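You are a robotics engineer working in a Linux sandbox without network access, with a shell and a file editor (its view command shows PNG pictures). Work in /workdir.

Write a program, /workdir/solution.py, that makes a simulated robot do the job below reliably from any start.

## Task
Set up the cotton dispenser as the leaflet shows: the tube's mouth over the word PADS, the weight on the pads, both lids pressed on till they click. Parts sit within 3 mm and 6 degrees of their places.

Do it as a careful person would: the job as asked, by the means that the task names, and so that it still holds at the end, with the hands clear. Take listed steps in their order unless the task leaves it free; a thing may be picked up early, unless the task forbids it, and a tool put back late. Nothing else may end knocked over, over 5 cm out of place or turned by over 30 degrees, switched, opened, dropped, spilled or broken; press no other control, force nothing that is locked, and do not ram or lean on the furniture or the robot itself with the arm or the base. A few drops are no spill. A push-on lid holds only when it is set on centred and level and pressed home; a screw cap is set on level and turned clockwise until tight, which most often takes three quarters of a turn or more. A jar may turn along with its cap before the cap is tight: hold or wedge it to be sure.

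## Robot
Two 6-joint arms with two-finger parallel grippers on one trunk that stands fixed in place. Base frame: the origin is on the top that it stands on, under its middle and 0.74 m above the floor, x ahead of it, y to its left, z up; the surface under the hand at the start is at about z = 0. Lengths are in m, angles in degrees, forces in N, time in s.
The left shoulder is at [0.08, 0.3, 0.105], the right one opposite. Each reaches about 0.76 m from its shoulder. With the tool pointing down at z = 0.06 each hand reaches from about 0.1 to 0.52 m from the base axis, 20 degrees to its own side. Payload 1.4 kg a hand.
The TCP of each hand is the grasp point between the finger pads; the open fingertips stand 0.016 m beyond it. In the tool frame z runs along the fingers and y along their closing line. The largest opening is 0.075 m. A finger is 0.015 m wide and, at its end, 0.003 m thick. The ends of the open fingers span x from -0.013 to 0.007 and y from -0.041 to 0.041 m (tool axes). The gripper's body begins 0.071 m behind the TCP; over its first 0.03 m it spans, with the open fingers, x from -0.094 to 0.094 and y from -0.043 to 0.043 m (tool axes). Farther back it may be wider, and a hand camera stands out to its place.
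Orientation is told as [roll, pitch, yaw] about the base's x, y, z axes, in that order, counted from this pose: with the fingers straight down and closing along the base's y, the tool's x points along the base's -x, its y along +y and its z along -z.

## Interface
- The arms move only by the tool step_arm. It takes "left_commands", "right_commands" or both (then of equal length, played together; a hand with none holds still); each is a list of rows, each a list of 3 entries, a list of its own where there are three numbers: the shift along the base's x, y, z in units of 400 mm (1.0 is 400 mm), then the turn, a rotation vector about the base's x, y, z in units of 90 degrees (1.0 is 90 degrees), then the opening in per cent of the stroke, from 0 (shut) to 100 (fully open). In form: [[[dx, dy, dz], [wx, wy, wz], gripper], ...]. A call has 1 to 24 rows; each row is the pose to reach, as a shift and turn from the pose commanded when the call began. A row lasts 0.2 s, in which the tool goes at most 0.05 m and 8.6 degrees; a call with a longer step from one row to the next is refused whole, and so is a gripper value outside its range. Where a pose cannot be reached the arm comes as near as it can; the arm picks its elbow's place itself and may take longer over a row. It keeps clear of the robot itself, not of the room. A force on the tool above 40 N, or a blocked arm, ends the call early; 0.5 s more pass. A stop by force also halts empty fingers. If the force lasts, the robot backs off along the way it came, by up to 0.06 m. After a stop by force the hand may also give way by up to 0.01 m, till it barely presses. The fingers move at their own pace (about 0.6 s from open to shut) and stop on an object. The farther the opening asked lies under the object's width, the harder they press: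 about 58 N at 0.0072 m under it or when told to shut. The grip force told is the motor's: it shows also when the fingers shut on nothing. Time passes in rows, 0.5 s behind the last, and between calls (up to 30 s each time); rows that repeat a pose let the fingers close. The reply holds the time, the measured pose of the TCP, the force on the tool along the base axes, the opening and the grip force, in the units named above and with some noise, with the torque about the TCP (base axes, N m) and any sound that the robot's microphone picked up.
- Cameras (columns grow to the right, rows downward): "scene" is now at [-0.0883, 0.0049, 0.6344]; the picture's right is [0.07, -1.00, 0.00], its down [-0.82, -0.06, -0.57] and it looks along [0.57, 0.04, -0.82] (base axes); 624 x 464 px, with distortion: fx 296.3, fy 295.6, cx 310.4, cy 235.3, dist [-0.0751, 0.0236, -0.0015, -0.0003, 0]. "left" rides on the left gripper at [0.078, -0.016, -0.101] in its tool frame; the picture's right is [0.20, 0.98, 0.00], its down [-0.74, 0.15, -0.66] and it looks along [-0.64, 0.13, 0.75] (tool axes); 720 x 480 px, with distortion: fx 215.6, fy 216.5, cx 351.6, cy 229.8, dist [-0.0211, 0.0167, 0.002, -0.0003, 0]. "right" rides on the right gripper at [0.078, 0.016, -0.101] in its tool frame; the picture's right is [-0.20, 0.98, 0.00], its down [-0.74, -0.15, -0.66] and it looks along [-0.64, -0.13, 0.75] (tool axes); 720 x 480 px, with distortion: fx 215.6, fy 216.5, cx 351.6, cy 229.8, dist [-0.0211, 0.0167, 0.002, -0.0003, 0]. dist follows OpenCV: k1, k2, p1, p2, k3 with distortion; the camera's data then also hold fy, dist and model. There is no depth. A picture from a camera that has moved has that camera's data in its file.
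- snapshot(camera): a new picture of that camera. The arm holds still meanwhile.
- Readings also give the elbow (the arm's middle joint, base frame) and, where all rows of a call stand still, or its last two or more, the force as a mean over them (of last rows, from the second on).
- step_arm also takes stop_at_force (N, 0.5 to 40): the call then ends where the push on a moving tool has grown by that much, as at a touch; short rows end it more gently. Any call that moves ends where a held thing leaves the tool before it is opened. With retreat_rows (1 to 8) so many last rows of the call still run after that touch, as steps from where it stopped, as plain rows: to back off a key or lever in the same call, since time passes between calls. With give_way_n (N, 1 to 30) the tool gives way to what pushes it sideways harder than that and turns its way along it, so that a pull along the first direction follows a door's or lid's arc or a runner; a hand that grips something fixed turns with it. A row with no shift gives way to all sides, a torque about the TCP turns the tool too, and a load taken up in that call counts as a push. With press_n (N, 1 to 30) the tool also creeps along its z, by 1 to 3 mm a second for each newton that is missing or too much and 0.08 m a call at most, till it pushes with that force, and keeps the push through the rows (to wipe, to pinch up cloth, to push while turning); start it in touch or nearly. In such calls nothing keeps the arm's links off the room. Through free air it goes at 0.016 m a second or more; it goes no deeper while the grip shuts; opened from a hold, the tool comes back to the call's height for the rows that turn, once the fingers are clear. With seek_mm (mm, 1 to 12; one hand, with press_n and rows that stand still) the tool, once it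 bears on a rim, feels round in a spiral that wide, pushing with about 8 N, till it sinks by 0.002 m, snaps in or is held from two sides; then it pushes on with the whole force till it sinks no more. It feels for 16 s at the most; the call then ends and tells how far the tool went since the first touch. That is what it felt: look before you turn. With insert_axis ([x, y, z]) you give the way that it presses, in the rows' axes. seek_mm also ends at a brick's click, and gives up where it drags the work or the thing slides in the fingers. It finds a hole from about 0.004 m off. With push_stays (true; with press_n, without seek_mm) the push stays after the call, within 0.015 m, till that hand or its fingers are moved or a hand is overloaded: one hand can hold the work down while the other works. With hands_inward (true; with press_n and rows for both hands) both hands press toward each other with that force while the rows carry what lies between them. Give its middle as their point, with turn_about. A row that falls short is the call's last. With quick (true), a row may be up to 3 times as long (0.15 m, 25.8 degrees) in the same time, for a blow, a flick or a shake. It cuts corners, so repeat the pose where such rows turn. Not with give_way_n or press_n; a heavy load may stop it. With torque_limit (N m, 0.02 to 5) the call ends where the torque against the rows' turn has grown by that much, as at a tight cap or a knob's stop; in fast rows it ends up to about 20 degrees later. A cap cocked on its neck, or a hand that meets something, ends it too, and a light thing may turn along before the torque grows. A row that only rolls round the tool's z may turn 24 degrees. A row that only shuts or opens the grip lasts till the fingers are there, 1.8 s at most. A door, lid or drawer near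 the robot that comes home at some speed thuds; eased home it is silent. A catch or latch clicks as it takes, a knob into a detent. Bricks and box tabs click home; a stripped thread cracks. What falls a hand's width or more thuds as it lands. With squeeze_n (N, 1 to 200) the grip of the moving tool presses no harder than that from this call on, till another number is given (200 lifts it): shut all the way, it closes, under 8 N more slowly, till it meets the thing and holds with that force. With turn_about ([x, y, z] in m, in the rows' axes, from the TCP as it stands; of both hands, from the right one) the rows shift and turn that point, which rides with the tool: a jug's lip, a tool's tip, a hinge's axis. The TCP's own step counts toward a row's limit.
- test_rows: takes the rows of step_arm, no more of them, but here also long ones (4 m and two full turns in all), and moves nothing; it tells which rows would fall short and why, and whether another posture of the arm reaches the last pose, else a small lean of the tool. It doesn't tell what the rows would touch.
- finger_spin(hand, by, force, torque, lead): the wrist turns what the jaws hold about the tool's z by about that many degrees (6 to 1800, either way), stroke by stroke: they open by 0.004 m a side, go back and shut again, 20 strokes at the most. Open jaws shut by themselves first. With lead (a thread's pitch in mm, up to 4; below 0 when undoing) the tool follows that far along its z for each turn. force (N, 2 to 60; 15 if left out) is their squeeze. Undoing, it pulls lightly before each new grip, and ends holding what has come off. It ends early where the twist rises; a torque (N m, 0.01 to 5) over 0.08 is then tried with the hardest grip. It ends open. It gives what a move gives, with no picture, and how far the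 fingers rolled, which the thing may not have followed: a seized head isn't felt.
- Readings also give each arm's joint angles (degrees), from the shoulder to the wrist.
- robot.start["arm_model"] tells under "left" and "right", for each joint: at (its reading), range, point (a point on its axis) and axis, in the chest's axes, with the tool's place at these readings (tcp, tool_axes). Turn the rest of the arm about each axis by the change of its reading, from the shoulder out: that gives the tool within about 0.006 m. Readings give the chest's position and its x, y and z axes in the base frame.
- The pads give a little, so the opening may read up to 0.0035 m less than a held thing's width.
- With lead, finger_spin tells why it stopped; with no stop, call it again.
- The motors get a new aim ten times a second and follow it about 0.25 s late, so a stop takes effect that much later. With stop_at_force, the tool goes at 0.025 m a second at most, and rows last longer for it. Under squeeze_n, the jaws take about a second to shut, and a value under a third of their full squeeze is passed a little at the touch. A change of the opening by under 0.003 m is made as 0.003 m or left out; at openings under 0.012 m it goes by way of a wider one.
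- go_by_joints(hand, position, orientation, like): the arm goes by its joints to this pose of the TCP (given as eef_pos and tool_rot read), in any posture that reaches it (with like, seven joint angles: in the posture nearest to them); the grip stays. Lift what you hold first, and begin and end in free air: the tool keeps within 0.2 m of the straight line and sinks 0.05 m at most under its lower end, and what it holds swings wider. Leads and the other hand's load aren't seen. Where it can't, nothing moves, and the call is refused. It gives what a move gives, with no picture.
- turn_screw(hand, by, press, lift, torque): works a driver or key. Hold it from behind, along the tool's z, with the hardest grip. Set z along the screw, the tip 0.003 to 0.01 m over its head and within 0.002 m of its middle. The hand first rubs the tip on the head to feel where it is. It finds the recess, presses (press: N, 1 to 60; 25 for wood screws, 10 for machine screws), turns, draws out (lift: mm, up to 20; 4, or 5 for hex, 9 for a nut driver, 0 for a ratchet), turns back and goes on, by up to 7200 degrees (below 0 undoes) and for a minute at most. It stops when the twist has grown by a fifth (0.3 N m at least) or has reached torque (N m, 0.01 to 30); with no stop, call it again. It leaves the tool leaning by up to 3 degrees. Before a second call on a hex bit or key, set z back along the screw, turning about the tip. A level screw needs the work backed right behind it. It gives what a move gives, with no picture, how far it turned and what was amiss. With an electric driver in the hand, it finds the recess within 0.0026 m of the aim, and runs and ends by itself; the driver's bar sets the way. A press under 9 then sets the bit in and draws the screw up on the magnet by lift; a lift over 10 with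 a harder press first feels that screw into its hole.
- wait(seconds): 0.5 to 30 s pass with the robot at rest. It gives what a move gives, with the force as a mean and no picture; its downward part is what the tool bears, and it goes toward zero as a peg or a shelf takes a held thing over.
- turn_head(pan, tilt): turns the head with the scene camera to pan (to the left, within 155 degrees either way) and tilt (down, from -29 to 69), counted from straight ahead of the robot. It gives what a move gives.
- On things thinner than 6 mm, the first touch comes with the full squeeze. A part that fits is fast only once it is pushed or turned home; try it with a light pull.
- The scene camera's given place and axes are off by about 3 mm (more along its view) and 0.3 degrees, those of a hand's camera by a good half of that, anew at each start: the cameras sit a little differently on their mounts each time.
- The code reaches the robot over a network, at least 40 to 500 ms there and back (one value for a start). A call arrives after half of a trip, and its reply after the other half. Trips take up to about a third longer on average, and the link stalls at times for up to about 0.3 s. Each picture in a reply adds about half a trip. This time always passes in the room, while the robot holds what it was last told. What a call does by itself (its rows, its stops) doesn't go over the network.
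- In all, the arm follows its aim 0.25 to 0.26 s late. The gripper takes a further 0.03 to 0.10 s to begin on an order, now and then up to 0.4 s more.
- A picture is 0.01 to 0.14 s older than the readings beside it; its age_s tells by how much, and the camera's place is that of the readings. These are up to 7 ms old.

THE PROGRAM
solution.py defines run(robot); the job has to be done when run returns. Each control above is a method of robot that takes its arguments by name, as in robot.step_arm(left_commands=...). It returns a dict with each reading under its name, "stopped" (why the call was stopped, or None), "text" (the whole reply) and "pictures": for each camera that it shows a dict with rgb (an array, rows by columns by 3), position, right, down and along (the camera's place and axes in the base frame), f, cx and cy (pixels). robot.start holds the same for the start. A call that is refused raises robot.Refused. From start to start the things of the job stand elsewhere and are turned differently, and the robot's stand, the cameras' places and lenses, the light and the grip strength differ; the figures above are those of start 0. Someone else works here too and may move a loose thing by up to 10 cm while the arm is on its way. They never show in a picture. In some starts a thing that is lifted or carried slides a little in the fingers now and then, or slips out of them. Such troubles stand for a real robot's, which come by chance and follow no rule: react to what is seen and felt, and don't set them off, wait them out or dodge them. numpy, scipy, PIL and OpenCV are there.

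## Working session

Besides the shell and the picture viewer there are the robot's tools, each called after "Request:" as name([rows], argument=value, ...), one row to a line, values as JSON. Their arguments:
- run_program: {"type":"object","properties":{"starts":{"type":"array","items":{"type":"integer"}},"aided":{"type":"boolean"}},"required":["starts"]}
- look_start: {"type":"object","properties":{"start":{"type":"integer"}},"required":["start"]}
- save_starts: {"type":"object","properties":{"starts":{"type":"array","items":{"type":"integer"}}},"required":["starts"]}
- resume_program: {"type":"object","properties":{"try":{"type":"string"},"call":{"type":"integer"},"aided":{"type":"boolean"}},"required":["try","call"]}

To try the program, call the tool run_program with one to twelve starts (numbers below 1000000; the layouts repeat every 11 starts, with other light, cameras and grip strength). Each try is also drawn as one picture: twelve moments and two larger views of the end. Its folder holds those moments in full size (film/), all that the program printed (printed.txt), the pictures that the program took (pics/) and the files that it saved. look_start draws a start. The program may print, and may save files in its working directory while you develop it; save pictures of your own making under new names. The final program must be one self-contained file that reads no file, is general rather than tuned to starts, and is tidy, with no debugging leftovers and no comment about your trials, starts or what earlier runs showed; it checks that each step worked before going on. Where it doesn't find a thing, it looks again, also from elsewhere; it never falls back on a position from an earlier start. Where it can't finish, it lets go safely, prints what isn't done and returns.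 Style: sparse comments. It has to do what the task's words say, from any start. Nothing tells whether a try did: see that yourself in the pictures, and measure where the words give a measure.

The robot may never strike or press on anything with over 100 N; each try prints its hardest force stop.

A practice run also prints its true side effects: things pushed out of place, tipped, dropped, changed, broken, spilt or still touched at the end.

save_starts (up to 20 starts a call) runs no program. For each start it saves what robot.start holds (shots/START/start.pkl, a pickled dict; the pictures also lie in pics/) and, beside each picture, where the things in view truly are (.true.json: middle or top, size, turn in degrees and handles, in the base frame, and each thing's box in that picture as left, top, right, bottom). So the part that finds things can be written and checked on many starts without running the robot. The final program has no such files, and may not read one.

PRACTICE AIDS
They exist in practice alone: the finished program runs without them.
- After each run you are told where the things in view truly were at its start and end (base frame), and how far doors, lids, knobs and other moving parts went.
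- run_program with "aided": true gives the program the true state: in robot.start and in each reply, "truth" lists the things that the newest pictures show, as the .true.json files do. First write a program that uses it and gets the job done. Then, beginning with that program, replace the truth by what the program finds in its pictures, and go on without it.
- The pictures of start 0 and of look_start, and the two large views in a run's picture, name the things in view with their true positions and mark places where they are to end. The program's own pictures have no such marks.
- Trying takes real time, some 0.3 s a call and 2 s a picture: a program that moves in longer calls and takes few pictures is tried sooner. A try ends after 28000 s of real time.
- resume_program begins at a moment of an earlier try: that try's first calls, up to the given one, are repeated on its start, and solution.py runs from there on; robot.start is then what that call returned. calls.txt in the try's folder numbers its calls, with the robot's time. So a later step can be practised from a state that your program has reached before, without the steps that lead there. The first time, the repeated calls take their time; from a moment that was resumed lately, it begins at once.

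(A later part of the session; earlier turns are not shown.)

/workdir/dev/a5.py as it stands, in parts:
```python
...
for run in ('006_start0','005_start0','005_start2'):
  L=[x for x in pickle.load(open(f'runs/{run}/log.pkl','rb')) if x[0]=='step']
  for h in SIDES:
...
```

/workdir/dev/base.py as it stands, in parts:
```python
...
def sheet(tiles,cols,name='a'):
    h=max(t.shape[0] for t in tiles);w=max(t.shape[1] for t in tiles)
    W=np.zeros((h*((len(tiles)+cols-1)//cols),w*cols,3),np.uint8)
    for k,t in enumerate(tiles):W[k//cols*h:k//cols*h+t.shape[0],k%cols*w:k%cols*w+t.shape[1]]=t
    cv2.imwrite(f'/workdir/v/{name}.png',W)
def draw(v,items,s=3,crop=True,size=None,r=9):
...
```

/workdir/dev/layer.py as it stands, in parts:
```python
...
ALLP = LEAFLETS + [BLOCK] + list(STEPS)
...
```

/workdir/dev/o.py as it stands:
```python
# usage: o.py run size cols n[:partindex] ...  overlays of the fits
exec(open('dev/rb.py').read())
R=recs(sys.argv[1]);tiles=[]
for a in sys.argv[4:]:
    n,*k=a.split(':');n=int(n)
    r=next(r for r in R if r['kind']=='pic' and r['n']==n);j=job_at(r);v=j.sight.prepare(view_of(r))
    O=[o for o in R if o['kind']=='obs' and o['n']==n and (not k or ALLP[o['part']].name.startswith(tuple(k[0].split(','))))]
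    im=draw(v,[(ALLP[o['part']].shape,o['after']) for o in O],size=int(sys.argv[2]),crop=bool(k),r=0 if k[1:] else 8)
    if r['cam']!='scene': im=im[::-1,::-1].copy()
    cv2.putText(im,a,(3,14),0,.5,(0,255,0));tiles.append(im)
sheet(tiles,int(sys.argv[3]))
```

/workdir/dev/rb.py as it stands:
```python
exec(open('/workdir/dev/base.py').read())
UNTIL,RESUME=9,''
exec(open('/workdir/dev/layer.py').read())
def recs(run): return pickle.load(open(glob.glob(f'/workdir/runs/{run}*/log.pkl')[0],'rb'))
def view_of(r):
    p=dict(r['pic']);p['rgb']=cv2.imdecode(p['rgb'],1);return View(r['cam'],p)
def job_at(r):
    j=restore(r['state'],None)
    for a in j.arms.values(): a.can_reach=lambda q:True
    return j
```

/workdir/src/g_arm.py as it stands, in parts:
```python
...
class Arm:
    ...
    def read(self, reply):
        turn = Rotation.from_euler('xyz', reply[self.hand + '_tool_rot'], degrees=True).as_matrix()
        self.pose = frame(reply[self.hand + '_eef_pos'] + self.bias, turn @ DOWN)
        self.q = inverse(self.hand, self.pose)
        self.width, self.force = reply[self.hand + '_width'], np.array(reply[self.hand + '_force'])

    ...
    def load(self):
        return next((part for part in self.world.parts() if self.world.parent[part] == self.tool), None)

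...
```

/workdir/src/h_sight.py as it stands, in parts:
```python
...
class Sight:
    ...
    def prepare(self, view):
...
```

Request:
run_program(starts=[4,5,6,7,8,9,10,11,12,13,14,15], aided=true)

```text
start 4: the program ran to its end; ended at 793 s after 349 calls; force stops 0; side effects: none; picture: runs/018_start4/film.png
truly, at the start (base frame, m): dispenser block middle [0.376, 0.125, 0.014], turned -66.0 degrees; pad tube middle [0.397, 0.295, 0.059], turned -47.0 degrees; cotton pad stack middle [0.335, 0.408, 0.033], turned -104.0 degrees; steel weight middle [0.178, 0.172, 0.012], turned -69.0 degrees; square bud jar middle [0.392, -0.145, 0.044], turned -131.0 degrees; cotton bud sheaf middle [0.263, -0.163, 0.037], turned -111.0 degrees; toner bottle middle [0.442, -0.278, 0.053], turned -95.0 degrees; round bamboo lid middle [0.252, 0.294, 0.014], turned -105.0 degrees; square bamboo lid middle [0.161, -0.125, 0.014], turned -91.0 degrees; wipe drawer middle [0.445, -0.372, 0.015], turned -89.0 degrees; wipe drawer middle [0.29, -0.37, 0.015], turned -92.0 degrees; wipe drawer middle [0.285, -0.46, 0.015], turned -88.0 degrees; dispenser leaflet middle [0.587, 0.097, 0.133], turned -91.0 degrees; green unit frame middle [0.388, -0.555, 0.059], turned -90.0 degrees; drawer unit leaflet middle [0.599, -0.645, 0.133], turned -90.0 degrees
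truly, at the end (base frame, m): dispenser block middle [0.376, 0.125, 0.014], turned -66.0 degrees; pad tube middle [0.35, 0.182, 0.073], turned -66.0 degrees; cotton pad stack middle [0.35, 0.18, 0.065], turned -125.0 degrees; steel weight middle [0.35, 0.181, 0.109], turned -59.0 degrees; square bud jar middle [0.281, 0.117, 0.038], turned -166.0 degrees; cotton bud sheaf middle [0.263, -0.163, 0.037], turned -111.0 degrees; toner bottle middle [0.442, -0.278, 0.053], turned -95.0 degrees; round bamboo lid middle [0.35, 0.182, 0.139], turned -142.0 degrees; square bamboo lid middle [0.161, -0.125, 0.014], turned -91.0 degrees; wipe drawer middle [0.29, -0.37, 0.015], turned -92.0 degrees; wipe drawer middle [0.445, -0.372, 0.015], turned -89.0 degrees; wipe drawer middle [0.285, -0.46, 0.015], turned -88.0 degrees; dispenser leaflet middle [0.587, 0.097, 0.133], turned -91.0 degrees; green unit frame middle [0.388, -0.555, 0.059], turned -90.0 degrees
Setback: the jar is not where it was.
Setback: the jar does not show in the fingers.
Setback: the left arm was stopped (stopped in row 7 (left hand): the held thing left the tool; the commanded pose is now the measured one).
Setback: the jar is nowhere to be seen.
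Setback: the jar is nowhere to be seen.
Setback: the jar is nowhere to be seen.
Setback: the jar is not where it was.
Setback: the jar is nowhere to be seen.

start 5: the program ran to its end; ended at 793 s after 378 calls; force stops 0; side effects: none; picture: runs/018_start5/film.png
truly, at the start (base frame, m): dispenser block middle [0.335, 0.129, 0.014], turned -97.0 degrees; pad tube middle [0.359, 0.29, 0.059], turned -52.0 degrees; cotton pad stack middle [0.271, 0.336, 0.033], turned -90.0 degrees; steel weight middle [0.164, 0.279, 0.012], turned -51.0 degrees; square bud jar middle [0.344, -0.148, 0.044], turned -88.0 degrees; cotton bud sheaf middle [0.357, -0.246, 0.037], turned -96.0 degrees; toner bottle middle [0.441, -0.25, 0.053], turned -62.0 degrees; square bamboo lid middle [0.142, -0.063, 0.014], turned -90.0 degrees; wipe drawer middle [0.395, -0.372, 0.015], turned -89.0 degrees; wipe drawer middle [0.24, -0.37, 0.015], turned -92.0 degrees; wipe drawer middle [0.235, -0.46, 0.015], turned -88.0 degrees; green unit frame middle [0.338, -0.555, 0.059], turned -90.0 degrees; dispenser leaflet middle [0.529, 0.033, 0.133], turned -93.0 degrees; drawer unit leaflet middle [0.549, -0.645, 0.133], turned -90.0 degrees
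truly, at the end (base frame, m): dispenser block middle [0.335, 0.129, 0.014], turned -97.0 degrees; pad tube middle [0.342, 0.19, 0.073], turned -98.0 degrees; cotton pad stack middle [0.342, 0.189, 0.065], turned -128.0 degrees; steel weight middle [0.343, 0.19, 0.109], turned -110.0 degrees; square bud jar middle [0.334, 0.123, 0.058], turned -6.0 degrees; cotton bud sheaf middle [0.333, 0.122, 0.056], turned -33.0 degrees; toner bottle middle [0.327, 0.063, 0.067], turned -98.0 degrees; round bamboo lid middle [0.342, 0.19, 0.139], turned -102.0 degrees; square bamboo lid middle [0.334, 0.123, 0.109], turned -6.0 degrees; wipe drawer middle [0.395, -0.372, 0.015], turned -89.0 degrees; wipe drawer middle [0.24, -0.37, 0.015], turned -92.0 degrees; green unit frame middle [0.338, -0.555, 0.059], turned -90.0 degrees; wipe drawer middle [0.235, -0.46, 0.015], turned -88.0 degrees
Setback: the toner faces another way.
Setback: the toner faces another way.

start 6: the program ran to its end; ended at 511 s after 224 calls; force stops 0; side effects: cd buds is still touched; picture: runs/018_start6/film.png
truly, at the start (base frame, m): dispenser block middle [0.386, 0.102, 0.014], turned -98.0 degrees; pad tube middle [0.376, 0.277, 0.059], turned -47.0 degrees; cotton pad stack middle [0.339, 0.415, 0.033], turned -74.0 degrees; steel weight middle [0.177, 0.238, 0.012], turned -91.0 degrees; square bud jar middle [0.385, -0.144, 0.044], turned -80.0 degrees; cotton bud sheaf middle [0.416, -0.295, 0.037], turned -59.0 degrees; toner bottle middle [0.505, -0.193, 0.053], turned -54.0 degrees; round bamboo lid middle [0.232, 0.362, 0.014], turned -112.0 degrees; square bamboo lid middle [0.28, -0.154, 0.014], turned -54.0 degrees; wipe drawer middle [0.445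, -0.372, 0.015], turned -89.0 degrees; wipe drawer middle [0.29, -0.37, 0.015], turned -92.0 degrees; wipe drawer middle [0.285, -0.46, 0.015], turned -88.0 degrees; green unit frame middle [0.388, -0.555, 0.059], turned -90.0 degrees; dispenser leaflet middle [0.581, 0.127, 0.133], turned -91.0 degrees; drawer unit leaflet middle [0.599, -0.645, 0.133], turned -90.0 degrees
truly, at the end (base frame, m): dispenser block middle [0.386, 0.102, 0.014], turned -98.0 degrees; pad tube middle [0.395, 0.164, 0.073], turned -99.0 degrees; cotton pad stack middle [0.395, 0.163, 0.065], turned 173.0 degrees; steel weight middle [0.395, 0.164, 0.109], turned -121.0 degrees; square bud jar middle [0.385, 0.096, 0.058], turned -7.0 degrees; cotton bud sheaf middle [0.415, -0.294, 0.079], turned -59.0 degrees; toner bottle middle [0.505, -0.193, 0.053], turned -54.0 degrees; round bamboo lid middle [0.395, 0.163, 0.14], turned 180.0 degrees; square bamboo lid middle [0.28, -0.154, 0.014], turned -54.0 degrees; wipe drawer middle [0.445, -0.372, 0.015], turned -89.0 degrees; wipe drawer middle [0.29, -0.37, 0.015], turned -92.0 degrees; wipe drawer middle [0.285, -0.46, 0.015], turned -88.0 degrees; green unit frame middle [0.388, -0.555, 0.059], turned -90.0 degrees; drawer unit leaflet middle [0.599, -0.645, 0.133], turned -90.0 degrees; dispenser leaflet middle [0.581, 0.127, 0.133], turned -91.0 degrees
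solution.py", line 1435, in insert
    hands.travel(arm, tool(part.entry + 0.015))
    ~~~~~~~~~~~~^^^^^^^^^^^^^^^^^^^^^^^^^^^^^^^
  File "solution.py", line 1196, in travel
    arm.follow(self.planner.route(arm, self.world.aim(arm.hand, T)), 0.025 if arm.load() else 0.035)
               ~~~~~~~~~~~~~~~~~~^^^^^^^^^^^^^^^^^^^^^^^^^^^^^^^^^^
  File "solution.py", line 1164, in route
    path = np.vstack([np.linspace(a, b, int(np.abs(b - a).max() / (2.5 * DEG)) + 2)[1:]
                                        ~~~^^^^^^^^^^^^^^^^^^^^^^^^^^^^^^^^^^^
ValueError: cannot convert float NaN to integer

start 7: the program ran to its end; ended at 528 s after 380 calls; force stops 0; side effects: cd jar is still touched; picture: runs/018_start7/film.png
truly, at the start (base frame, m): dispenser block middle [0.26, 0.273, 0.014], turned -98.0 degrees; pad tube middle [0.423, 0.445, 0.059], turned -75.0 degrees; cotton pad stack middle [0.443, 0.526, 0.033], turned -89.0 degrees; steel weight middle [0.136, 0.383, 0.012], turned -62.0 degrees; square bud jar middle [0.377, 0.034, 0.044], turned -82.0 degrees; cotton bud sheaf middle [0.157, -0.078, 0.037], turned -119.0 degrees; toner bottle middle [0.365, -0.134, 0.053], turned -108.0 degrees; round bamboo lid middle [0.231, 0.459, 0.014], turned -114.0 degrees; square bamboo lid middle [0.12, 0.003, 0.014], turned -80.0 degrees; wipe drawer middle [0.395, -0.222, 0.015], turned -89.0 degrees; green unit frame middle [0.338, -0.405, 0.059], turned -90.0 degrees; wipe drawer middle [0.235, -0.31, 0.015], turned -88.0 degrees; wipe drawer middle [0.24, -0.22, 0.015], turned -92.0 degrees; drawer unit leaflet middle [0.549, -0.495, 0.133], turned -90.0 degrees
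truly, at the end (base frame, m): dispenser block middle [0.26, 0.273, 0.014], turned -98.0 degrees; pad tube middle [0.269, 0.334, 0.073], turned -99.0 degrees; cotton pad stack middle [0.269, 0.335, 0.065], turned -111.0 degrees; steel weight middle [0.269, 0.334, 0.109], turned -130.0 degrees; square bud jar middle [0.251, 0.266, 0.071], turned -5.0 degrees; cotton bud sheaf middle [0.157, -0.078, 0.037], turned -119.0 degrees; toner bottle middle [0.365, -0.134, 0.053], turned -108.0 degrees; round bamboo lid middle [0.269, 0.334, 0.139], turned -145.0 degrees; square bamboo lid middle [0.12, 0.003, 0.014], turned -80.0 degrees; dispenser leaflet middle [0.555, 0.133, 0.133], turned -90.0 degrees
Setback: the jar does not show in the fingers.
  r = _umath_linalg.det(a, signature=signature)
rm/_rotation.pyx", line 1159, in scipy.spatial.transform._rotation.Rotation.from_matrix
    u, s, vh = gufunc(a, signature=signature)
               ~~~~~~^^^^^^^^^^^^^^^^^^^^^^^^
    raise LinAlgError("SVD did not converge")
numpy.linalg.LinAlgError: SVD did not converge

start 8: the program ran to its end; ended at 666 s after 363 calls; force stops 0; side effects: none; picture: runs/018_start8/film.png
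truly, at the start (base frame, m): dispenser block middle [0.297, 0.122, 0.014], turned -59.0 degrees; pad tube middle [0.36, 0.294, 0.059], turned -78.0 degrees; cotton pad stack middle [0.325, 0.404, 0.033], turned -63.0 degrees; steel weight middle [0.256, 0.283, 0.012], turned -93.0 degrees; square bud jar middle [0.472, -0.101, 0.044], turned -97.0 degrees; cotton bud sheaf middle [0.314, -0.282, 0.037], turned -113.0 degrees; toner bottle middle [0.454, -0.233, 0.053], turned -85.0 degrees; round bamboo lid middle [0.166, 0.307, 0.014], turned -82.0 degrees; square bamboo lid middle [0.333, -0.173, 0.014], turned -52.0 degrees; wipe drawer middle [0.445, -0.372, 0.015], turned -89.0 degrees; wipe drawer middle [0.29, -0.37, 0.015], turned -92.0 degrees; dispenser leaflet middle [0.556, 0.182, 0.133], turned -89.0 degrees; wipe drawer middle [0.285, -0.46, 0.015], turned -88.0 degrees; green unit frame middle [0.388, -0.555, 0.059], turned -90.0 degrees; drawer unit leaflet middle [0.599, -0.645, 0.133], turned -90.0 degrees
truly, at the end (base frame, m): dispenser block middle [0.297, 0.122, 0.014], turned -59.0 degrees; pad tube middle [0.265, 0.175, 0.073], turned -60.0 degrees; cotton pad stack middle [0.265, 0.175, 0.065], turned -92.0 degrees; steel weight middle [0.264, 0.176, 0.109], turned -131.0 degrees; square bud jar middle [0.3, 0.117, 0.058], turned 32.0 degrees; cotton bud sheaf middle [0.3, 0.116, 0.056], turned -28.0 degrees; toner bottle middle [0.33, 0.065, 0.067], turned -60.0 degrees; round bamboo lid middle [0.265, 0.175, 0.139], turned -172.0 degrees; square bamboo lid middle [0.3, 0.117, 0.109], turned -58.0 degrees; wipe drawer middle [0.29, -0.37, 0.015], turned -92.0 degrees; dispenser leaflet middle [0.556, 0.182, 0.133], turned -89.0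 degrees; wipe drawer middle [0.445, -0.372, 0.015], turned -89.0 degrees; wipe drawer middle [0.285, -0.46, 0.015], turned -88.0 degrees; green unit frame middle [0.388, -0.555, 0.059], turned -90.0 degrees
Setback: the weight is not where it was.
Setback: the square lid does not show in the fingers.

start 9: the program ran to its end; ended at 1165 s after 641 calls; force stops 0; side effects: none; picture: runs/018_start9/film.png
truly, at the start (base frame, m): dispenser block middle [0.39, 0.106, 0.014], turned -81.0 degrees; pad tube middle [0.458, 0.313, 0.059], turned -52.0 degrees; cotton pad stack middle [0.269, 0.415, 0.033], turned -114.0 degrees; steel weight middle [0.206, 0.197, 0.012], turned -128.0 degrees; square bud jar middle [0.424, -0.131, 0.044], turned -115.0 degrees; cotton bud sheaf middle [0.198, -0.226, 0.037], turned -75.0 degrees; toner bottle middle [0.448, -0.254, 0.053], turned -84.0 degrees; round bamboo lid middle [0.162, 0.31, 0.014], turned -76.0 degrees; square bamboo lid middle [0.255, -0.121, 0.014], turned -101.0 degrees; wipe drawer middle [0.445, -0.372, 0.015], turned -89.0 degrees; wipe drawer middle [0.29, -0.37, 0.015], turned -92.0 degrees; wipe drawer middle [0.285, -0.46, 0.015], turned -88.0 degrees; green unit frame middle [0.388, -0.555, 0.059], turned -90.0 degrees; dispenser leaflet middle [0.594, 0.025, 0.133], turned -88.0 degrees; drawer unit leaflet middle [0.599, -0.645, 0.133], turned -90.0 degrees
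truly, at the end (base frame, m): dispenser block middle [0.39, 0.106, 0.014], turned -81.0 degrees; pad tube middle [0.234, 0.311, 0.027], turned -23.0 degrees; cotton pad stack middle [0.23, 0.304, 0.025], turned 157.0 degrees; steel weight middle [0.251, 0.348, 0.024], turned 151.0 degrees; square bud jar middle [0.388, 0.125, 0.054], turned 9.0 degrees; cotton bud sheaf middle [0.293, 0.051, 0.018], turned -134.0 degrees; toner bottle middle [0.448, -0.254, 0.053], turned -84.0 degrees; round bamboo lid middle [0.26, 0.372, 0.027], turned 157.0 degrees; square bamboo lid middle [0.255, -0.121, 0.014], turned -101.0 degrees; wipe drawer middle [0.29, -0.37, 0.015], turned -92.0 degrees; wipe drawer middle [0.445, -0.372, 0.015], turned -89.0 degrees; wipe drawer middle [0.285, -0.46, 0.015], turned -88.0 degrees; green unit frame middle [0.388, -0.555, 0.059], turned -90.0 degrees
Setback: the jar is not where it was.
Setback: the jar is not where it was.
Setback: the bud sheaf does not show in the fingers.
Setback: the bud sheaf does not go into the jar.
Setback: the left arm was stopped (stopped in row 6 (left hand): the arm was blocked (hand on something outside); the commanded pose is now the measured one).
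Setback: the bud sheaf does not show in the fingers.
Setback: the bud sheaf is not where it was.
Setback: the bud sheaf is nowhere to be seen.

start 10: the program ran to its end; ended at 768 s after 392 calls; force stops 0; side effects: none; picture: runs/018_start10/film.png
truly, at the start (base frame, m): dispenser block middle [0.282, 0.125, 0.014], turned -93.0 degrees; pad tube middle [0.407, 0.309, 0.059], turned -85.0 degrees; cotton pad stack middle [0.415, 0.411, 0.033], turned -81.0 degrees; steel weight middle [0.205, 0.303, 0.012], turned -117.0 degrees; square bud jar middle [0.344, -0.14, 0.044], turned -95.0 degrees; cotton bud sheaf middle [0.145, -0.234, 0.037], turned -104.0 degrees; toner bottle middle [0.359, -0.217, 0.053], turned -65.0 degrees; round bamboo lid middle [0.217, 0.417, 0.014], turned -52.0 degrees; square bamboo lid middle [0.199, -0.135, 0.014], turned -54.0 degrees; wipe drawer middle [0.395, -0.322, 0.015], turned -89.0 degrees; wipe drawer middle [0.24, -0.32, 0.015], turned -92.0 degrees; wipe drawer middle [0.235, -0.41, 0.015], turned -88.0 degrees; green unit frame middle [0.338, -0.505, 0.059], turned -90.0 degrees; dispenser leaflet middle [0.525, 0.03, 0.133], turned -97.0 degrees; drawer unit leaflet middle [0.549, -0.595, 0.133], turned -90.0 degrees
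truly, at the end (base frame, m): dispenser block middle [0.282, 0.125, 0.014], turned -93.0 degrees; pad tube middle [0.285, 0.187, 0.073], turned -93.0 degrees; cotton pad stack middle [0.285, 0.188, 0.065], turned -130.0 degrees; steel weight middle [0.286, 0.187, 0.109], turned 172.0 degrees; square bud jar middle [0.282, 0.119, 0.058], turned -3.0 degrees; cotton bud sheaf middle [0.283, 0.117, 0.056], turned -49.0 degrees; toner bottle middle [0.278, 0.059, 0.067], turned -94.0 degrees; round bamboo lid middle [0.285, 0.187, 0.139], turned -137.0 degrees; square bamboo lid middle [0.282, 0.119, 0.109], turned -3.0 degrees; wipe drawer middle [0.395, -0.322, 0.015], turned -89.0 degrees; wipe drawer middle [0.24, -0.32, 0.015], turned -92.0 degrees; green unit frame middle [0.338, -0.505, 0.059], turned -90.0 degrees; wipe drawer middle [0.235, -0.41, 0.015], turned -88.0 degrees; dispenser leaflet middle [0.525, 0.03, 0.133], turned -97.0 degrees

start 11: the program ran to its end; ended at 862 s after 449 calls; force stops 0; side effects: none; picture: runs/018_start11/film.png
truly, at the start (base frame, m): dispenser block middle [0.355, 0.114, 0.014], turned -121.0 degrees; pad tube middle [0.324, 0.285, 0.059], turned -24.0 degrees; cotton pad stack middle [0.234, 0.347, 0.033], turned -112.0 degrees; steel weight middle [0.168, 0.183, 0.012], turned -74.0 degrees; square bud jar middle [0.499, -0.148, 0.044], turned -88.0 degrees; cotton bud sheaf middle [0.426, -0.297, 0.037], turned -82.0 degrees; toner bottle middle [0.511, -0.257, 0.053], turned -64.0 degrees; round bamboo lid middle [0.158, 0.347, 0.014], turned -84.0 degrees; square bamboo lid middle [0.207, -0.197, 0.014], turned -89.0 degrees; wipe drawer middle [0.445, -0.372, 0.015], turned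 -89.0 degrees; wipe drawer middle [0.29, -0.37, 0.015], turned -92.0 degrees; wipe drawer middle [0.285, -0.46, 0.015], turned -88.0 degrees; dispenser leaflet middle [0.595, 0.116, 0.133], turned -93.0 degrees; green unit frame middle [0.388, -0.555, 0.059], turned -90.0 degrees; drawer unit leaflet middle [0.599, -0.645, 0.133], turned -90.0 degrees
truly, at the end (base frame, m): dispenser block middle [0.355, 0.114, 0.014], turned -121.0 degrees; pad tube middle [0.386, 0.167, 0.073], turned -121.0 degrees; cotton pad stack middle [0.387, 0.166, 0.065], turned -173.0 degrees; steel weight middle [0.385, 0.167, 0.109], turned -75.0 degrees; square bud jar middle [0.352, 0.109, 0.058], turned -30.0 degrees; cotton bud sheaf middle [0.35, 0.109, 0.056], turned -26.0 degrees; toner bottle middle [0.321, 0.057, 0.067], turned -123.0 degrees; round bamboo lid middle [0.386, 0.167, 0.139], turned 177.0 degrees; square bamboo lid middle [0.352, 0.109, 0.109], turned -30.0 degrees; wipe drawer middle [0.29, -0.37, 0.015], turned -92.0 degrees; wipe drawer middle [0.445, -0.372, 0.015], turned -89.0 degrees; wipe drawer middle [0.285, -0.46, 0.015], turned -88.0 degrees; green unit frame middle [0.388, -0.555, 0.059], turned -90.0 degrees; dispenser leaflet middle [0.595, 0.116, 0.133], turned -93.0 degrees
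Setback: the jar is not where it was.
Setback: the jar is not where it was.
Setback: the jar is not where it was.
Setback: the jar is not where it was.
Setback: the jar is not where it was.

start 12: the program ran to its end; ended at 646 s after 346 calls; force stops 0; side effects: none; picture: runs/018_start12/film.png
truly, at the start (base frame, m): dispenser block middle [0.371, 0.115, 0.014], turned -105.0 degrees; pad tube middle [0.374, 0.288, 0.059], turned -59.0 degrees; cotton pad stack middle [0.482, 0.385, 0.033], turned -92.0 degrees; steel weight middle [0.252, 0.285, 0.012], turned -95.0 degrees; square bud jar middle [0.465, -0.215, 0.044], turned -93.0 degrees; cotton bud sheaf middle [0.341, -0.254, 0.037], turned -84.0 degrees; toner bottle middle [0.519, -0.291, 0.053], turned -71.0 degrees; round bamboo lid middle [0.244, 0.366, 0.014], turned -123.0 degrees; square bamboo lid middle [0.211, -0.216, 0.014], turned -116.0 degrees; wipe drawer middle [0.445, -0.372, 0.015], turned -89.0 degrees; wipe drawer middle [0.29, -0.37, 0.015], turned -92.0 degrees; wipe drawer middle [0.285, -0.46, 0.015], turned -88.0 degrees; green unit frame middle [0.388, -0.555, 0.059], turned -90.0 degrees; dispenser leaflet middle [0.58, 0.046, 0.133], turned -93.0 degrees; drawer unit leaflet middle [0.599, -0.645, 0.133], turned -90.0 degrees
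truly, at the end (base frame, m): dispenser block middle [0.371, 0.115, 0.014], turned -105.0 degrees; pad tube middle [0.386, 0.175, 0.073], turned -104.0 degrees; cotton pad stack middle [0.386, 0.174, 0.065], turned -120.0 degrees; steel weight middle [0.386, 0.175, 0.109], turned -123.0 degrees; square bud jar middle [0.369, 0.11, 0.058], turned -14.0 degrees; cotton bud sheaf middle [0.369, 0.109, 0.056], turned -38.0 degrees; toner bottle middle [0.355, 0.051, 0.067], turned -106.0 degrees; round bamboo lid middle [0.386, 0.175, 0.139], turned -175.0 degrees; square bamboo lid middle [0.369, 0.11, 0.109], turned -14.0 degrees; wipe drawer middle [0.29, -0.37, 0.015], turned -92.0 degrees; wipe drawer middle [0.445, -0.372, 0.015], turned -89.0 degrees; wipe drawer middle [0.285, -0.46, 0.015], turned -88.0 degrees; green unit frame middle [0.388, -0.555, 0.059], turned -90.0 degrees
Setback: the toner faces another way.

start 13: the program ran to its end; ended at 650 s after 361 calls; force stops 0; side effects: none; picture: runs/018_start13/film.png
truly, at the start (base frame, m): dispenser block middle [0.321, 0.108, 0.014], turned -58.0 degrees; pad tube middle [0.283, 0.283, 0.059], turned -21.0 degrees; cotton pad stack middle [0.27, 0.399, 0.033], turned -83.0 degrees; steel weight middle [0.18, 0.232, 0.012], turned -78.0 degrees; square bud jar middle [0.403, -0.173, 0.044], turned -67.0 degrees; cotton bud sheaf middle [0.342, -0.294, 0.037], turned -120.0 degrees; toner bottle middle [0.454, -0.24, 0.053], turned -91.0 degrees; round bamboo lid middle [0.182, 0.365, 0.014], turned -102.0 degrees; square bamboo lid middle [0.172, -0.106, 0.014], turned -106.0 degrees; wipe drawer middle [0.445, -0.372, 0.015], turned -89.0 degrees; wipe drawer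 middle [0.29, -0.37, 0.015], turned -92.0 degrees; wipe drawer middle [0.285, -0.46, 0.015], turned -88.0 degrees; green unit frame middle [0.388, -0.555, 0.059], turned -90.0 degrees; dispenser leaflet middle [0.582, 0.02, 0.133], turned -90.0 degrees; drawer unit leaflet middle [0.599, -0.645, 0.133], turned -90.0 degrees
truly, at the end (base frame, m): dispenser block middle [0.321, 0.108, 0.014], turned -58.0 degrees; pad tube middle [0.288, 0.16, 0.073], turned -57.0 degrees; cotton pad stack middle [0.289, 0.159, 0.065], turned -111.0 degrees; steel weight middle [0.289, 0.16, 0.109], turned -113.0 degrees; square bud jar middle [0.325, 0.102, 0.058], turned 32.0 degrees; cotton bud sheaf middle [0.325, 0.102, 0.056], turned -20.0 degrees; toner bottle middle [0.356, 0.052, 0.067], turned -60.0 degrees; round bamboo lid middle [0.288, 0.16, 0.139], turned 170.0 degrees; square bamboo lid middle [0.325, 0.102, 0.109], turned -58.0 degrees; wipe drawer middle [0.29, -0.37, 0.015], turned -92.0 degrees; wipe drawer middle [0.445, -0.372, 0.015], turned -89.0 degrees; wipe drawer middle [0.285, -0.46, 0.015], turned -88.0 degrees; green unit frame middle [0.388, -0.555, 0.059], turned -90.0 degrees

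start 14: the program ran to its end; ended at 736 s after 361 calls; force stops 0; side effects: none; picture: runs/018_start14/film.png
truly, at the start (base frame, m): dispenser block middle [0.342, 0.216, 0.014], turned -88.0 degrees; pad tube middle [0.39, 0.401, 0.059], turned -28.0 degrees; cotton pad stack middle [0.475, 0.393, 0.033], turned -104.0 degrees; steel weight middle [0.186, 0.322, 0.012], turned -54.0 degrees; square bud jar middle [0.358, -0.143, 0.044], turned -87.0 degrees; cotton bud sheaf middle [0.236, -0.147, 0.037], turned -112.0 degrees; toner bottle middle [0.483, -0.199, 0.053], turned -84.0 degrees; square bamboo lid middle [0.25, 0.011, 0.014], turned -84.0 degrees; wipe drawer middle [0.445, -0.272, 0.015], turned -89.0 degrees; wipe drawer middle [0.29, -0.27, 0.015], turned -92.0 degrees; wipe drawer middle [0.285, -0.36, 0.015], turned -88.0 degrees; green unit frame middle [0.388, -0.455, 0.059], turned -90.0 degrees; dispenser leaflet middle [0.548, 0.113, 0.133], turned -85.0 degrees; drawer unit leaflet middle [0.599, -0.545, 0.133], turned -90.0 degrees
truly, at the end (base frame, m): dispenser block middle [0.342, 0.216, 0.014], turned -88.0 degrees; pad tube middle [0.34, 0.278, 0.073], turned -88.0 degrees; cotton pad stack middle [0.341, 0.277, 0.065], turned -170.0 degrees; steel weight middle [0.341, 0.278, 0.109], turned -105.0 degrees; square bud jar middle [0.342, 0.211, 0.058], turned -89.0 degrees; cotton bud sheaf middle [0.344, 0.209, 0.056], turned -109.0 degrees; toner bottle middle [0.343, 0.15, 0.067], turned -89.0 degrees; round bamboo lid middle [0.34, 0.278, 0.139], turned -158.0 degrees; square bamboo lid middle [0.342, 0.211, 0.109], turned 1.0 degrees; green unit frame middle [0.388, -0.455, 0.059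], turned -90.0 degrees; wipe drawer middle [0.29, -0.27, 0.015], turned -92.0 degrees; wipe drawer middle [0.285, -0.36, 0.015], turned -88.0 degrees; wipe drawer middle [0.445, -0.272, 0.015], turned -89.0 degrees; dispenser leaflet middle [0.548, 0.113, 0.133], turned -85.0 degrees

start 15: the program ran to its end; ended at 805 s after 449 calls; force stops 0; side effects: none; picture: runs/018_start15/film.png
truly, at the start (base frame, m): dispenser block middle [0.376, 0.125, 0.014], turned -66.0 degrees; pad tube middle [0.397, 0.295, 0.059], turned -47.0 degrees; cotton pad stack middle [0.335, 0.408, 0.033], turned -104.0 degrees; steel weight middle [0.178, 0.172, 0.012], turned -69.0 degrees; square bud jar middle [0.392, -0.145, 0.044], turned -131.0 degrees; cotton bud sheaf middle [0.263, -0.163, 0.037], turned -111.0 degrees; toner bottle middle [0.442, -0.278, 0.053], turned -95.0 degrees; round bamboo lid middle [0.252, 0.294, 0.014], turned -105.0 degrees; square bamboo lid middle [0.161, -0.125, 0.014], turned -91.0 degrees; wipe drawer middle [0.445, -0.372, 0.015], turned -89.0 degrees; wipe drawer middle [0.29, -0.37, 0.015], turned -92.0 degrees; wipe drawer middle [0.285, -0.46, 0.015], turned -88.0 degrees; dispenser leaflet middle [0.587, 0.097, 0.133], turned -91.0 degrees; green unit frame middle [0.388, -0.555, 0.059], turned -90.0 degrees; drawer unit leaflet middle [0.599, -0.645, 0.133], turned -90.0 degrees
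truly, at the end (base frame, m): dispenser block middle [0.376, 0.125, 0.014], turned -66.0 degrees; pad tube middle [0.35, 0.182, 0.073], turned -66.0 degrees; cotton pad stack middle [0.351, 0.18, 0.065], turned -125.0 degrees; steel weight middle [0.352, 0.182, 0.109], turned -62.0 degrees; square bud jar middle [0.378, 0.12, 0.058], turned -156.0 degrees; cotton bud sheaf middle [0.38, 0.119, 0.056], turned -89.0 degrees; toner bottle middle [0.402, 0.065, 0.067], turned -67.0 degrees; round bamboo lid middle [0.35, 0.182, 0.139], turned -141.0 degrees; square bamboo lid middle [0.378, 0.12, 0.109], turned -66.0 degrees; wipe drawer middle [0.29, -0.37, 0.015], turned -92.0 degrees; wipe drawer middle [0.445, -0.372, 0.015], turned -89.0 degrees; wipe drawer middle [0.285, -0.46, 0.015], turned -88.0 degrees; dispenser leaflet middle [0.587, 0.097, 0.133], turned -91.0 degrees; green unit frame middle [0.388, -0.555, 0.059], turned -90.0 degrees
Setback: the jar does not show in the fingers.
Setback: the jar does not show in the fingers.
Setback: the jar does not show in the fingers.
Setback: the jar does not show in the fingers.
Setback: the jar does not show in the fingers.
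```

```bash
cd /workdir; for s in 4 5 6 7 8 9 10 11 12 13 14 15; do echo "--- $s"; grep "TROUBLE step\|!!" runs/018_start$s/out.txt | grep -v "heard: snap" | sed 's/  */ /g; s/TROUBLE step the//' | cut -c1-135 | head -14; done
```

```text
--- 4
[138 272] !! moved jar [0.392, -0.145, 0.044] [0.32, -0.088, 0.044] tilt 0 yaw -131.0 -129.0
[139 272]  jar is not where it was
[157 322]  jar does not show in the fingers
[180 365] !! step_arm ['heard: thud', 'stopped in row 7 (left hand): the held thing left the tool; the commanded pose is now the measur
[180 365] !! width 0.0476 0.0133 0.1
[180 365]  left arm was stopped (stopped in row 7 (left hand): the held thing left the tool; the commanded pose is now the measured one
[215 444]  jar is nowhere to be seen
[248 524]  jar is nowhere to be seen
[281 608]  jar is nowhere to be seen
[313 706]  jar is not where it was
[349 792]  jar is nowhere to be seen
--- 5
[334 658]  toner faces another way
[341 702]  toner faces another way
--- 6
--- 7
[37 101] !! width 0.0529 0.0524 29.4
[182 327] !! step_arm ['right hand out of reach, approached as far as the arm can: row 14 (row 14: the arm would meet the other arm; sh
[185 330] !! step_arm ['right hand out of reach, approached as far as the arm can: row 1 (row 1: the arm would meet the other arm; shor
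[186 331] !! step_arm ['right hand out of reach, approached as far as the arm can: row 1 (row 1: the arm would meet the other arm; shor
[187 332] !! step_arm ['right hand out of reach, approached as far as the arm can: row 1 (row 1: the arm would meet the other arm; shor
[188 333] !! step_arm ['right hand out of reach, approached as far as the arm can: row 1 (row 1: the arm would meet the other arm; shor
[189 334] !! step_arm ['right hand out of reach, approached as far as the arm can: row 1 (row 1: the arm would meet the other arm; shor
[190 335] !! step_arm ['right hand out of reach, approached as far as the arm can: row 1 (row 1: the arm would meet the other arm; shor
[191 335] !! step_arm ['right hand out of reach, approached as far as the arm can: row 1 (row 1: the arm would meet the other arm; shor
[192 336] !! step_arm ['right hand out of reach, approached as far as the arm can: row 1 (row 1: the arm would meet the other arm; shor
[195 340] !! step_arm ['right hand out of reach, approached as far as the arm can: row 1 (row 1: the arm would meet the other arm; shor
[196 340] !! step_arm ['right hand out of reach, approached as far as the arm can: row 1 (row 1: the arm would meet the other arm; shor
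[197 341] !! step_arm ['right hand out of reach, approached as far as the arm can: row 1 (row 1: the arm would meet the other arm; shor
[198 342] !! step_arm ['right hand out of reach, approached as far as the arm can: row 1 (row 1: the arm would meet the other arm; shor
--- 8
[102 225]  weight is not where it was
[288 544]  square lid does not show in the fingers
--- 9
[159 303]  jar is not where it was
[166 316]  jar is not where it was
[212 396] !! step_arm ['left hand out of reach, approached as far as the arm can: row 1 (row 1: the arm would meet the other arm; short
[235 436]  bud sheaf does not show in the fingers
[437 800]  bud sheaf does not go into the jar
[533 970] !! step_arm ['stops so far: 1', 'stopped in row 6 (left hand): the arm was blocked (hand on something outside); the commanded
[533 970]  left arm was stopped (stopped in row 6 (left hand): the arm was blocked (hand on something outside); the commanded pose is n
[534 972] !! step_arm ['stops so far: 1']
[536 976] !! step_arm ['stops so far: 1']
[538 978] !! step_arm ['stops so far: 1']
[539 980] !! step_arm ['stops so far: 1']
[540 982] !! step_arm ['stops so far: 1']
[542 986] !! step_arm ['stops so far: 1']
[545 992] !! step_arm ['stops so far: 1']
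--- 10
[377 744] !! width 0.0229 0.0226 36.0
--- 11
[171 331]  jar is not where it was
[184 358]  jar is not where it was
[207 408]  jar is not where it was
[216 424]  jar is not where it was
[229 452]  jar is not where it was
--- 12
[314 586]  toner faces another way
--- 13
--- 14
[211 451] !! width 0.0475 0.047 27.3
--- 15
[209 390]  jar does not show in the fingers
[238 443]  jar does not show in the fingers
[267 495]  jar does not show in the fingers
[292 540]  jar does not show in the fingers
[319 588]  jar does not show in the fingers
```

```bash
cd /workdir && cat > dev/l.sh <<'E'
#!/bin/bash
# l.sh run from to [exclude regex] [width]
awk -v a=$2 -v b=$3 '{n=substr($1,2)+0} n>=a && n<=b' /workdir/runs/$1/out.txt | grep -v "stroke\|obs scene\|cands${4:+\\|$4}" | sed 's/  */ /g; s/\[ /[/g; s/ \]/]/g; s/^\[\([0-9]*\) [0-9]*\]/\1/; s/-0\. /0 /g; s/ 0\. / 0 /g' | cut -c1-${5:-125}
E
chmod +x dev/l.sh; dev/l.sh 018_start9 168 236 "block\|bow\|follow\|grip"; grep -m1 "other arm" runs/018_start9/out.txt | cut -c1-400
```

```text
169 == step jar real 503s
170 search scene jar True 0.5s err [1.9 1. -0.] 3.4
170 == pick jar real 505s
173 obs right jar True q0.50 s5 n100 q0.50 s1 n100 d [-2.6 0.9 -0.3 0.1 0.1 -2.9] err [1.3 1.4 -0.] 0.7
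175 obs right jar True q0.34 s4 n100 q0.34 s2 n100 d [0.2 1.3 0.1 -0.1 0.2 -0.3] err [0.8 1.5 -0.] 0.4
177 trim [0.57 3.11 -5.12 0.36 -0.51 -0.2] -> [-0.27 0.61 -5.85 -0.19 -0.13 -0.04]
178 lower rest [0.25 -0.39 1. 0.2 0.01 -0.02]
181 == insert jar real 520s
185 obs right jar True q0.41 s2 n79 q0.41 s0 n81 d [0.1 1.5 0.1 0.1 0.1 -0.3] err [-0.6 2. 0.1] 0.5
192 trim [4.53 -1.59 -4.75 0.75 -0.46 -0.13] -> [-0.03 -0.21 -8.55 0.9 -0.14 0.42]
193 obs right jar True q0.35 s0 n81 q0.34 s0 n79 d [0 0 0.1 0.1 0 0.1] err [-1. 3.1 0.1] 0.1
197 trim [-0.47 -0.54 -8.52 0.44 -0.27 -0.02] -> [0.33 -0.28 -7.8 0.62 -0.4 0.31]
198 obs right jar True q0.35 s0 n81 q0.35 s0 n81 d [0 0 0 0 0 0.1] err [-1.4 2.6 -0.1] 0.5
198 trim [0.25 -0.6 -7.78 0.46 -0.38 0.22] -> [0.25 -0.6 -7.78 0.46 -0.38 0.22]
199 lower rest [-0.44 0.12 -3.93 -1.13 0.95 -0.18]
200 lower rest [-0.41 0.26 0.55 -1.48 1.21 -0.15]
201 obs right jar True q0.39 s0 n47 q0.44 s0 n46 d [-0.1 -0.9 -0.1 -0.4 0.1 0.] err [-1.1 1.5 -0.2] 0.6
204 obs right jar True q0.66 s1 n66 d [-0.3 0 -0.1 -0.3 -0.3 0.] err [-1.2 1.5 -0.] 0.6
204 == step bud sheaf real 562s
205 search scene bud sheaf False 0.2s err [0.3 -0.3 -0.5] -0.0
205 == pick bud sheaf real 564s
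209 short: left hand would fall short: row 8 (row 8: the arm would meet the other arm; short by 0.007 m and 1.0 degrees; no c
212 !! step_arm ['left hand out of reach, approached as far as the arm can: row 1 (row 1: the arm would meet the other arm; s
213 obs left bud sheaf True q0.69 s1 n50 q0.69 s0 n50 d [-0.2 1.4 -0.4 0.1 -0.1 -0.] err [0.4 -0.1 -0.4] 0.0
215 obs left bud sheaf True q0.76 s1 n52 q0.76 s0 n52 d [-0.4 -0.4 0.5 0 -0.1 -0.] err [0.4 -0.1 -0.4] -0.0
218 trim [2.92 -1.8 12.44 -0.98 -0.38 0.07] -> [1.02 0.38 17.31 -0.52 -0.05 -0.63]
218 lower rest [-1.47 1.36 -17.31 2.36 0.53 0.63]
221 == insert bud sheaf real 587s
225 obs left jar None d [0. 0 0. 0 0. 0.] err [-1. 1.5 -0.1] 0.6
225 obs left bud sheaf True q0.76 s1 n31 q0.77 s1 n31 d [-0.8 -0.3 -0.4 -0.2 0 -0.] err [-0.2 2.1 -0.] 0.0
234 trim [3.6 -3.12 6.01 -1.72 1.45 -0.57] -> [0.46 -4.59 28.52 -0.05 3.01 -7.51]
235 obs left jar None d [0. 0 0. 0 0. 0.] err [-1.6 -4.5 -2.1] -0.6
235 obs left bud sheaf None d [0. 0 0. 0 0. 0.] err [-0.8 1. 0.3] 0.0
235 TROUBLE insert the bud sheaf does not show in the fingers
235 TROUBLE step the bud sheaf does not show in the fingers
235 == recover None real 620s
236 == set_down bud sheaf real 623s
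[209 389]   short: left hand would fall short: row 8 (row 8: the arm would meet the other arm; short by 0.007 m and 1.0 degrees; no clear posture reaches the last pose from here; it does wi
```

```bash
cd /workdir && awk '{n=substr($1,2)+0} n>=205 && n<=228' runs/018_start9/out.txt | grep "follow\|stroke\|!!\|short" | sed 's/  */ /g' | cut -c1-330; python - <<'E'
exec(open('dev/rb.py').read())
R=recs('018_start9')
for r in R:
    if r['kind']=='step_arm' and 205<r['n']<215: print(r['n'],{k:len(v) for k,v in r['kw'].items() if 'comm' in k},r['rep']['left_joint angles'],r['rep']['right_joint angles'])
E
grep -m2 "other arm" runs/018_start7/out.txt | cut -c1-330;  dev/l.sh 018_start7 178 183 "obs"
```

```text
[208 389] follow right to [ 1. -40. 15. -60. -2. 0.] miss [ 1.12 -0.48 -0.29 -0.04 -1.53 0.2 ] mm [-3. 0.9 4.5] F [-1.6 -0.2 -3.2]
[209 389] short: left hand would fall short: row 8 (row 8: the arm would meet the other arm; short by 0.007 m and 1.0 degrees; no clear posture reaches the last pose from here; it does wi
[212 396] !! step_arm ['left hand out of reach, approached as far as the arm can: row 1 (row 1: the arm would meet the other arm; short by 0.018 m and 3.0 degrees)']
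[212 396] follow left to [-75. 48. -50. -29. -1. -1.] miss [-0.59 0.3 0.28 0.09 0.09 0.17] mm [-5.6 -0.4 -4.5] F [-2.3 8.7 -2.2]
[214 399] follow left to [-76. 46. -36. -40. -0. -0.] miss [-0.43 1.77 0.18 0.29 0.2 0.27] mm [ -4.2 1.7 -17.6] F [ 2.2 -2.2 1.8]
[216 401] stroke [-1 0 0 -1 0 1] by [ 0.24 0. 0. -0.62 0. -0.13] miss [-0.58 0.17 0.17 0.49 0.08 0.76]
[217 403] stroke [-1 0 0 -1 0 1] by [ 0.56 0. 0. -0.61 0. -0.52] miss [-0.43 0.28 -0.09 0.42 0.24 0.4 ]
[218 405] stroke [-1 0 0 -1 0 1] by [ 0.35 0. 0. -0.33 0. -0.42] miss [-0.14 0.17 -0.08 0.05 0.2 0.42]
[221 411] follow left to [-76. 53. -53. -27. 0. 0.] miss [ 0.01 2.24 -0.74 0.59 0.14 -0.1 ] mm [ 0.5 0.6 -17.2] F [ 1.3 -2.7 -0.6]
[224 419] follow left to [-28. 12. -5. -28. -17. -43.] miss [-1.18 -1.08 4.09 -3.51 3.23 1.29] mm [ -1. 1.5 -12.8] F [ 1.4 -1. 0.6]
[226 421] follow left to [-28. 12. -3. -29. -17. -44.] miss [-1.03 -1. 3.55 -2.35 2.57 0.93] mm [ -4.1 2.3 -11.4] F [ 1.3 -0.3 2. ]
[227 423] stroke [ 1 0 -1 0 -1 -1] by [ 0.77 0. -1.08 0. -1.54 0.54] miss [-0.97 0.04 3.62 -2.04 2.84 0.69]
[228 425] stroke [ 1 0 -1 1 -1 -1] by [ 0.74 0. -1.98 0.48 -2.14 0.93] miss [-0.46 0.01 3.05 -2.42 1.78 0.36]
206 {'left_commands': 2} [0.1, -40.2, 0.0, 105.2, 29.9, 90.6, -0.1] [44.1, 50.3, 0.0, 29.7, 76.9, 60.7, -51.5]
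208 {'right_commands': 23} [0.1, -40.2, 0.0, 105.2, 29.9, 90.6, -0.1] [0.4, -40.5, 0.0, 104.9, 29.7, 90.9, -0.2]
211 {'left_commands': 24} [75.5, 48.1, 0.0, 39.5, 61.4, 89.3, -0.5] [0.5, -40.5, 0.0, 104.9, 29.7, 90.9, -0.3]
212 {'left_commands': 1} [75.6, 48.1, 0.0, 39.5, 61.4, 89.3, -0.5] [0.5, -40.5, 0.0, 104.9, 29.7, 90.9, -0.3]
214 {'left_commands': 11} [75.8, 46.5, 0.0, 54.0, 50.2, 89.6, -0.2] [0.5, -40.5, 0.0, 104.8, 29.7, 90.9, -0.3]
[182 327] !! step_arm ['right hand out of reach, approached as far as the arm can: row 14 (row 14: the arm would meet the other arm; short by 0.009 m and 1.0 degrees)']
[185 330] !! step_arm ['right hand out of reach, approached as far as the arm can: row 1 (row 1: the arm would meet the other arm; short by 0.008 m and 2.0 degrees)']
179 grip (0, 30) width 47.5 27.6
180 follow right to [54. 19. -4. -47. -26. -44.] miss [-0.03 0.55 -0.08 0.21 0.04 0.12] mm [0 -0.3 -4.1] F [0. -0.7 -1.7]
180 == insert jar real 498s
182 !! step_arm ['right hand out of reach, approached as far as the arm can: row 14 (row 14: the arm would meet the other arm
182 follow right to [70. 52. -57. -38. 8. 4.] miss [-0.16 -0.17 0.22 -0.03 -0.47 -0.29] mm [2.5 -1.3 0.2] F [-3.5 -9.7 -3.1]
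```

```bash
cd /workdir && for s in 4 9 11 15; do grep -h "obs [lr][a-z]* jar False" runs/018_start$s/out.txt | head -3 | cut -c1-80; done;  grep -h "obs [lr][a-z]* \(weight\|square lid\) False" runs/018_start8/out.txt | cut -c1-80; dev/l.sh 018_start6 212 224 "obs\|trim\|lower\|bow" | tail -5; sed -i 's/o\[.after.\]) for o in O/o["after"] if o["res"] or not o["fits"] else o["fits"][0][0]) for o in O/' dev/o.py; cat > dev/o2.py <<'E'
# o2.py size cols run:n:part ...  raw + overlay
exec(open('dev/rb.py').read())
tiles=[];C={}
for a in sys.argv[3:]:
    run,n,k=a.split(':');n=int(n);run=run.replace('_','_start');R=C[run]=C.get(run) or pickle.load(open(f'runs/{run}/log.pkl','rb'))
    r=next(r for r in R if r['kind']=='pic' and r['n']==n);j=job_at(r);v=j.sight.prepare(view_of(r))
    o=[o for o in R if o['kind']=='obs' and o['n']==n and ALLP[o['part']].name.startswith(k)][0]
    for rr in (0,8):
        im=draw(v,[(ALLP[o['part']].shape,o['after'])],size=int(sys.argv[1]),r=rr)
        if r['cam']!='scene': im=im[::-1,::-1].copy()
        cv2.putText(im,a,(3,14),0,.5,(0,255,0));tiles.append(im)
sheet(tiles,int(sys.argv[2]))
E
```

```text
[139 272]     obs right jar False q0.03 s1 n100 q0.06 s1 n100 d [0. 0. 0. 0. 0. 
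[202 412]     obs left jar False q0.26 s0 n100 d [0. 0. 0. 0. 0. 0.] err [ 153.7
[226 470]     obs left jar False q0.17 s0 n100 d [0. 0. 0. 0. 0. 0.] err [-8.9 -
[9 46]     obs right jar False q0.07 s1 n100 q0.18 s11 n100 d [0. 0. 0. 0. 0. 0.
[159 303]     obs right jar False q0.08 s2 n100 q0.16 s8 n96 d [0. 0. 0. 0. 0. 0
[166 316]     obs right jar False q0.08 s6 n100 q0.11 s5 n98 d [0. 0. 0. 0. 0. 0
[171 331]     obs right jar False q0.30 s1 n100 q0.31 s1 n100 d [0. 0. 0. 0. 0. 
[171 331]     obs right jar False q0.30 s1 n100 d [0. 0. 0. 0. 0. 0.] err [-3.9 
[171 331]     obs right jar False q0.30 s1 n100 d [0. 0. 0. 0. 0. 0.] err [-3.9 
[18 71]     obs left weight False q0.39 s1 n32 q0.45 s0 n31 d [0. 0. 0. 0. 0. 0.
[18 71]     obs left weight False q0.35 s0 n43 d [0. 0. 0. 0. 0. 0.] err [ 115.2
[18 71]     obs left weight False q0.35 s0 n43 d [0. 0. 0. 0. 0. 0.] err [ 115.2
[24 88]     obs left weight False q0.17 s0 n55 q0.26 s3 n55 d [0. 0. 0. 0. 0. 0.
[27 96]     obs left weight False q0.16 s1 n18 q0.26 s1 n15 d [0. 0. 0. 0. 0. 0.
[27 96]     obs left weight False q0.44 s1 n53 d [0. 0. 0. 0. 0. 0.] err [  79.8
[102 225]     obs right weight False q0.21 s3 n54 q0.22 s1 n54 d [0. 0. 0. 0. 0.
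[121 259]     obs left weight False q0.43 s0 n30 d [0. 0. 0. 0. 0. 0.] err [ 321
[121 259]     obs left weight False q0.41 s5 n40 d [0. 0. 0. 0. 0. 0.] err [ 120
223 grip (0, 20) width 34.3 16.3
224 follow right to [0 -2. 21. -51. 2. -2.] miss [0.05 0.12 0.62 -0.44 -0.02 -0.05] mm [-0.9 0.3 -3.7] F [-1.5 -0.2 -2.]
224 == insert bud sheaf real 643s
224 Traceback (most recent call last):
224 END real 643s
```

```bash
cd /workdir && python dev/o2.py 260 6 018_11:171:jar 018_15:209:jar 018_4:157:jar 018_9:175:jar 018_8:288:sq 018_8:102:wei 018_9:159:jar 018_11:216:jar 018_15:238:jar;  grep -h "^\[209 .*jar\|^\[238 .*jar" runs/018_start15/out.txt | grep obs | cut -c1-100; grep -h "^\[157 .*obs.*jar" runs/018_start4/out.txt | cut -c1-100; dev/l.sh 018_start8 272 288 "block\|jar"
```

```text
[209 390]     obs left jar None  d [0. 0. 0. 0. 0. 0.] err [5.1 1.6 0.1] 0.5
[238 443]     obs left jar None  d [0. 0. 0. 0. 0. 0.] err [4.6 1.1 0.2] -0.2
[157 322]     obs left jar None  d [0. 0. 0. 0. 0. 0.] err [ 1.4  2.2 -0.9] -0.2
272 follow left to [-60. 47. -35. -40. 3. 12.] miss [-0.11 0.74 -0.45 0.41 0.07 0.05] mm [-0.9 -0.1 -4.7] F [1. 0.1 -0.6]
273 obs left square lid True q0.76 s12 n104 q0.78 s6 n104 d [-2.3 2.2 2.7 -0.2 -0.1 -0.3] err [9.9 0.1 -0.1] 0.5
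274 follow left to [-60. 45. -26. -48. 3. 12.] miss [0.06 -0.31 0.47 -0.3 0.21 0.23] mm [0.7 0.9 0.5] F [2.2 -3.9 0.1]
275 obs left square lid True q0.73 s2 n110 q0.74 s1 n110 d [-0.9 -0.1 0.2 -0.1 0 -0.2] err [9.8 0.1 -0.1] 0.3
277 trim [-0.49 -1.65 -6.52 -0.66 -0.25 -0.45] -> [0.26 -0.64 -6.56 -0.42 -0.46 -0.05]
278 bow 0.82 push 0 moved [-0.03 0.78 0.02 0.04 0.09 0.03] F [1.7 -4.2 0.2]
278 lower rest [-0.41 0.97 -0.76 0.55 0.47 0.1]
280 grip (0, 40) width 16.4 38.1
281 follow left to [-60. 45. -34. -40. 2. 12.] miss [0.01 0.29 0.06 -0.03 0.03 0.03] mm [0. 0.3 -2.9] F [3.4 -3. -0.2]
281 == insert square lid real 702s
284 follow left to [-31. -11. 21. -35. -14. -18.] miss [-0.24 0.11 -0.27 0.21 0.09 0.02] mm [-0.4 -0.9 0.7] F [2. -1.9 0.4]
285 obs left square lid True q0.71 s1 n58 q0.72 s1 n58 d [0.1 0 0. -0.5 0.3 0.8] err [8.2 2.1 0.6] 0.1
286 follow left to [-32. -11. 23. -38. -14. -19.] miss [-0.03 -0.23 -0.06 0.25 -0.04 -0.06] mm [-0.9 0.3 1.1] F [1.3 -0.2 -0.
287 trim [0.81 -0.4 -6.58 -0.7 -1.11 0.08] -> [-0.07 -0.38 -7.11 -0.73 -1.07 0.13]
288 obs left square lid None d [0. 0 0. 0 0. 0.] err [7.1 2. -0.1] 0.5
288 TROUBLE insert the square lid does not show in the fingers
288 TROUBLE step the square lid does not show in the fingers
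288 == recover None real 716s
```

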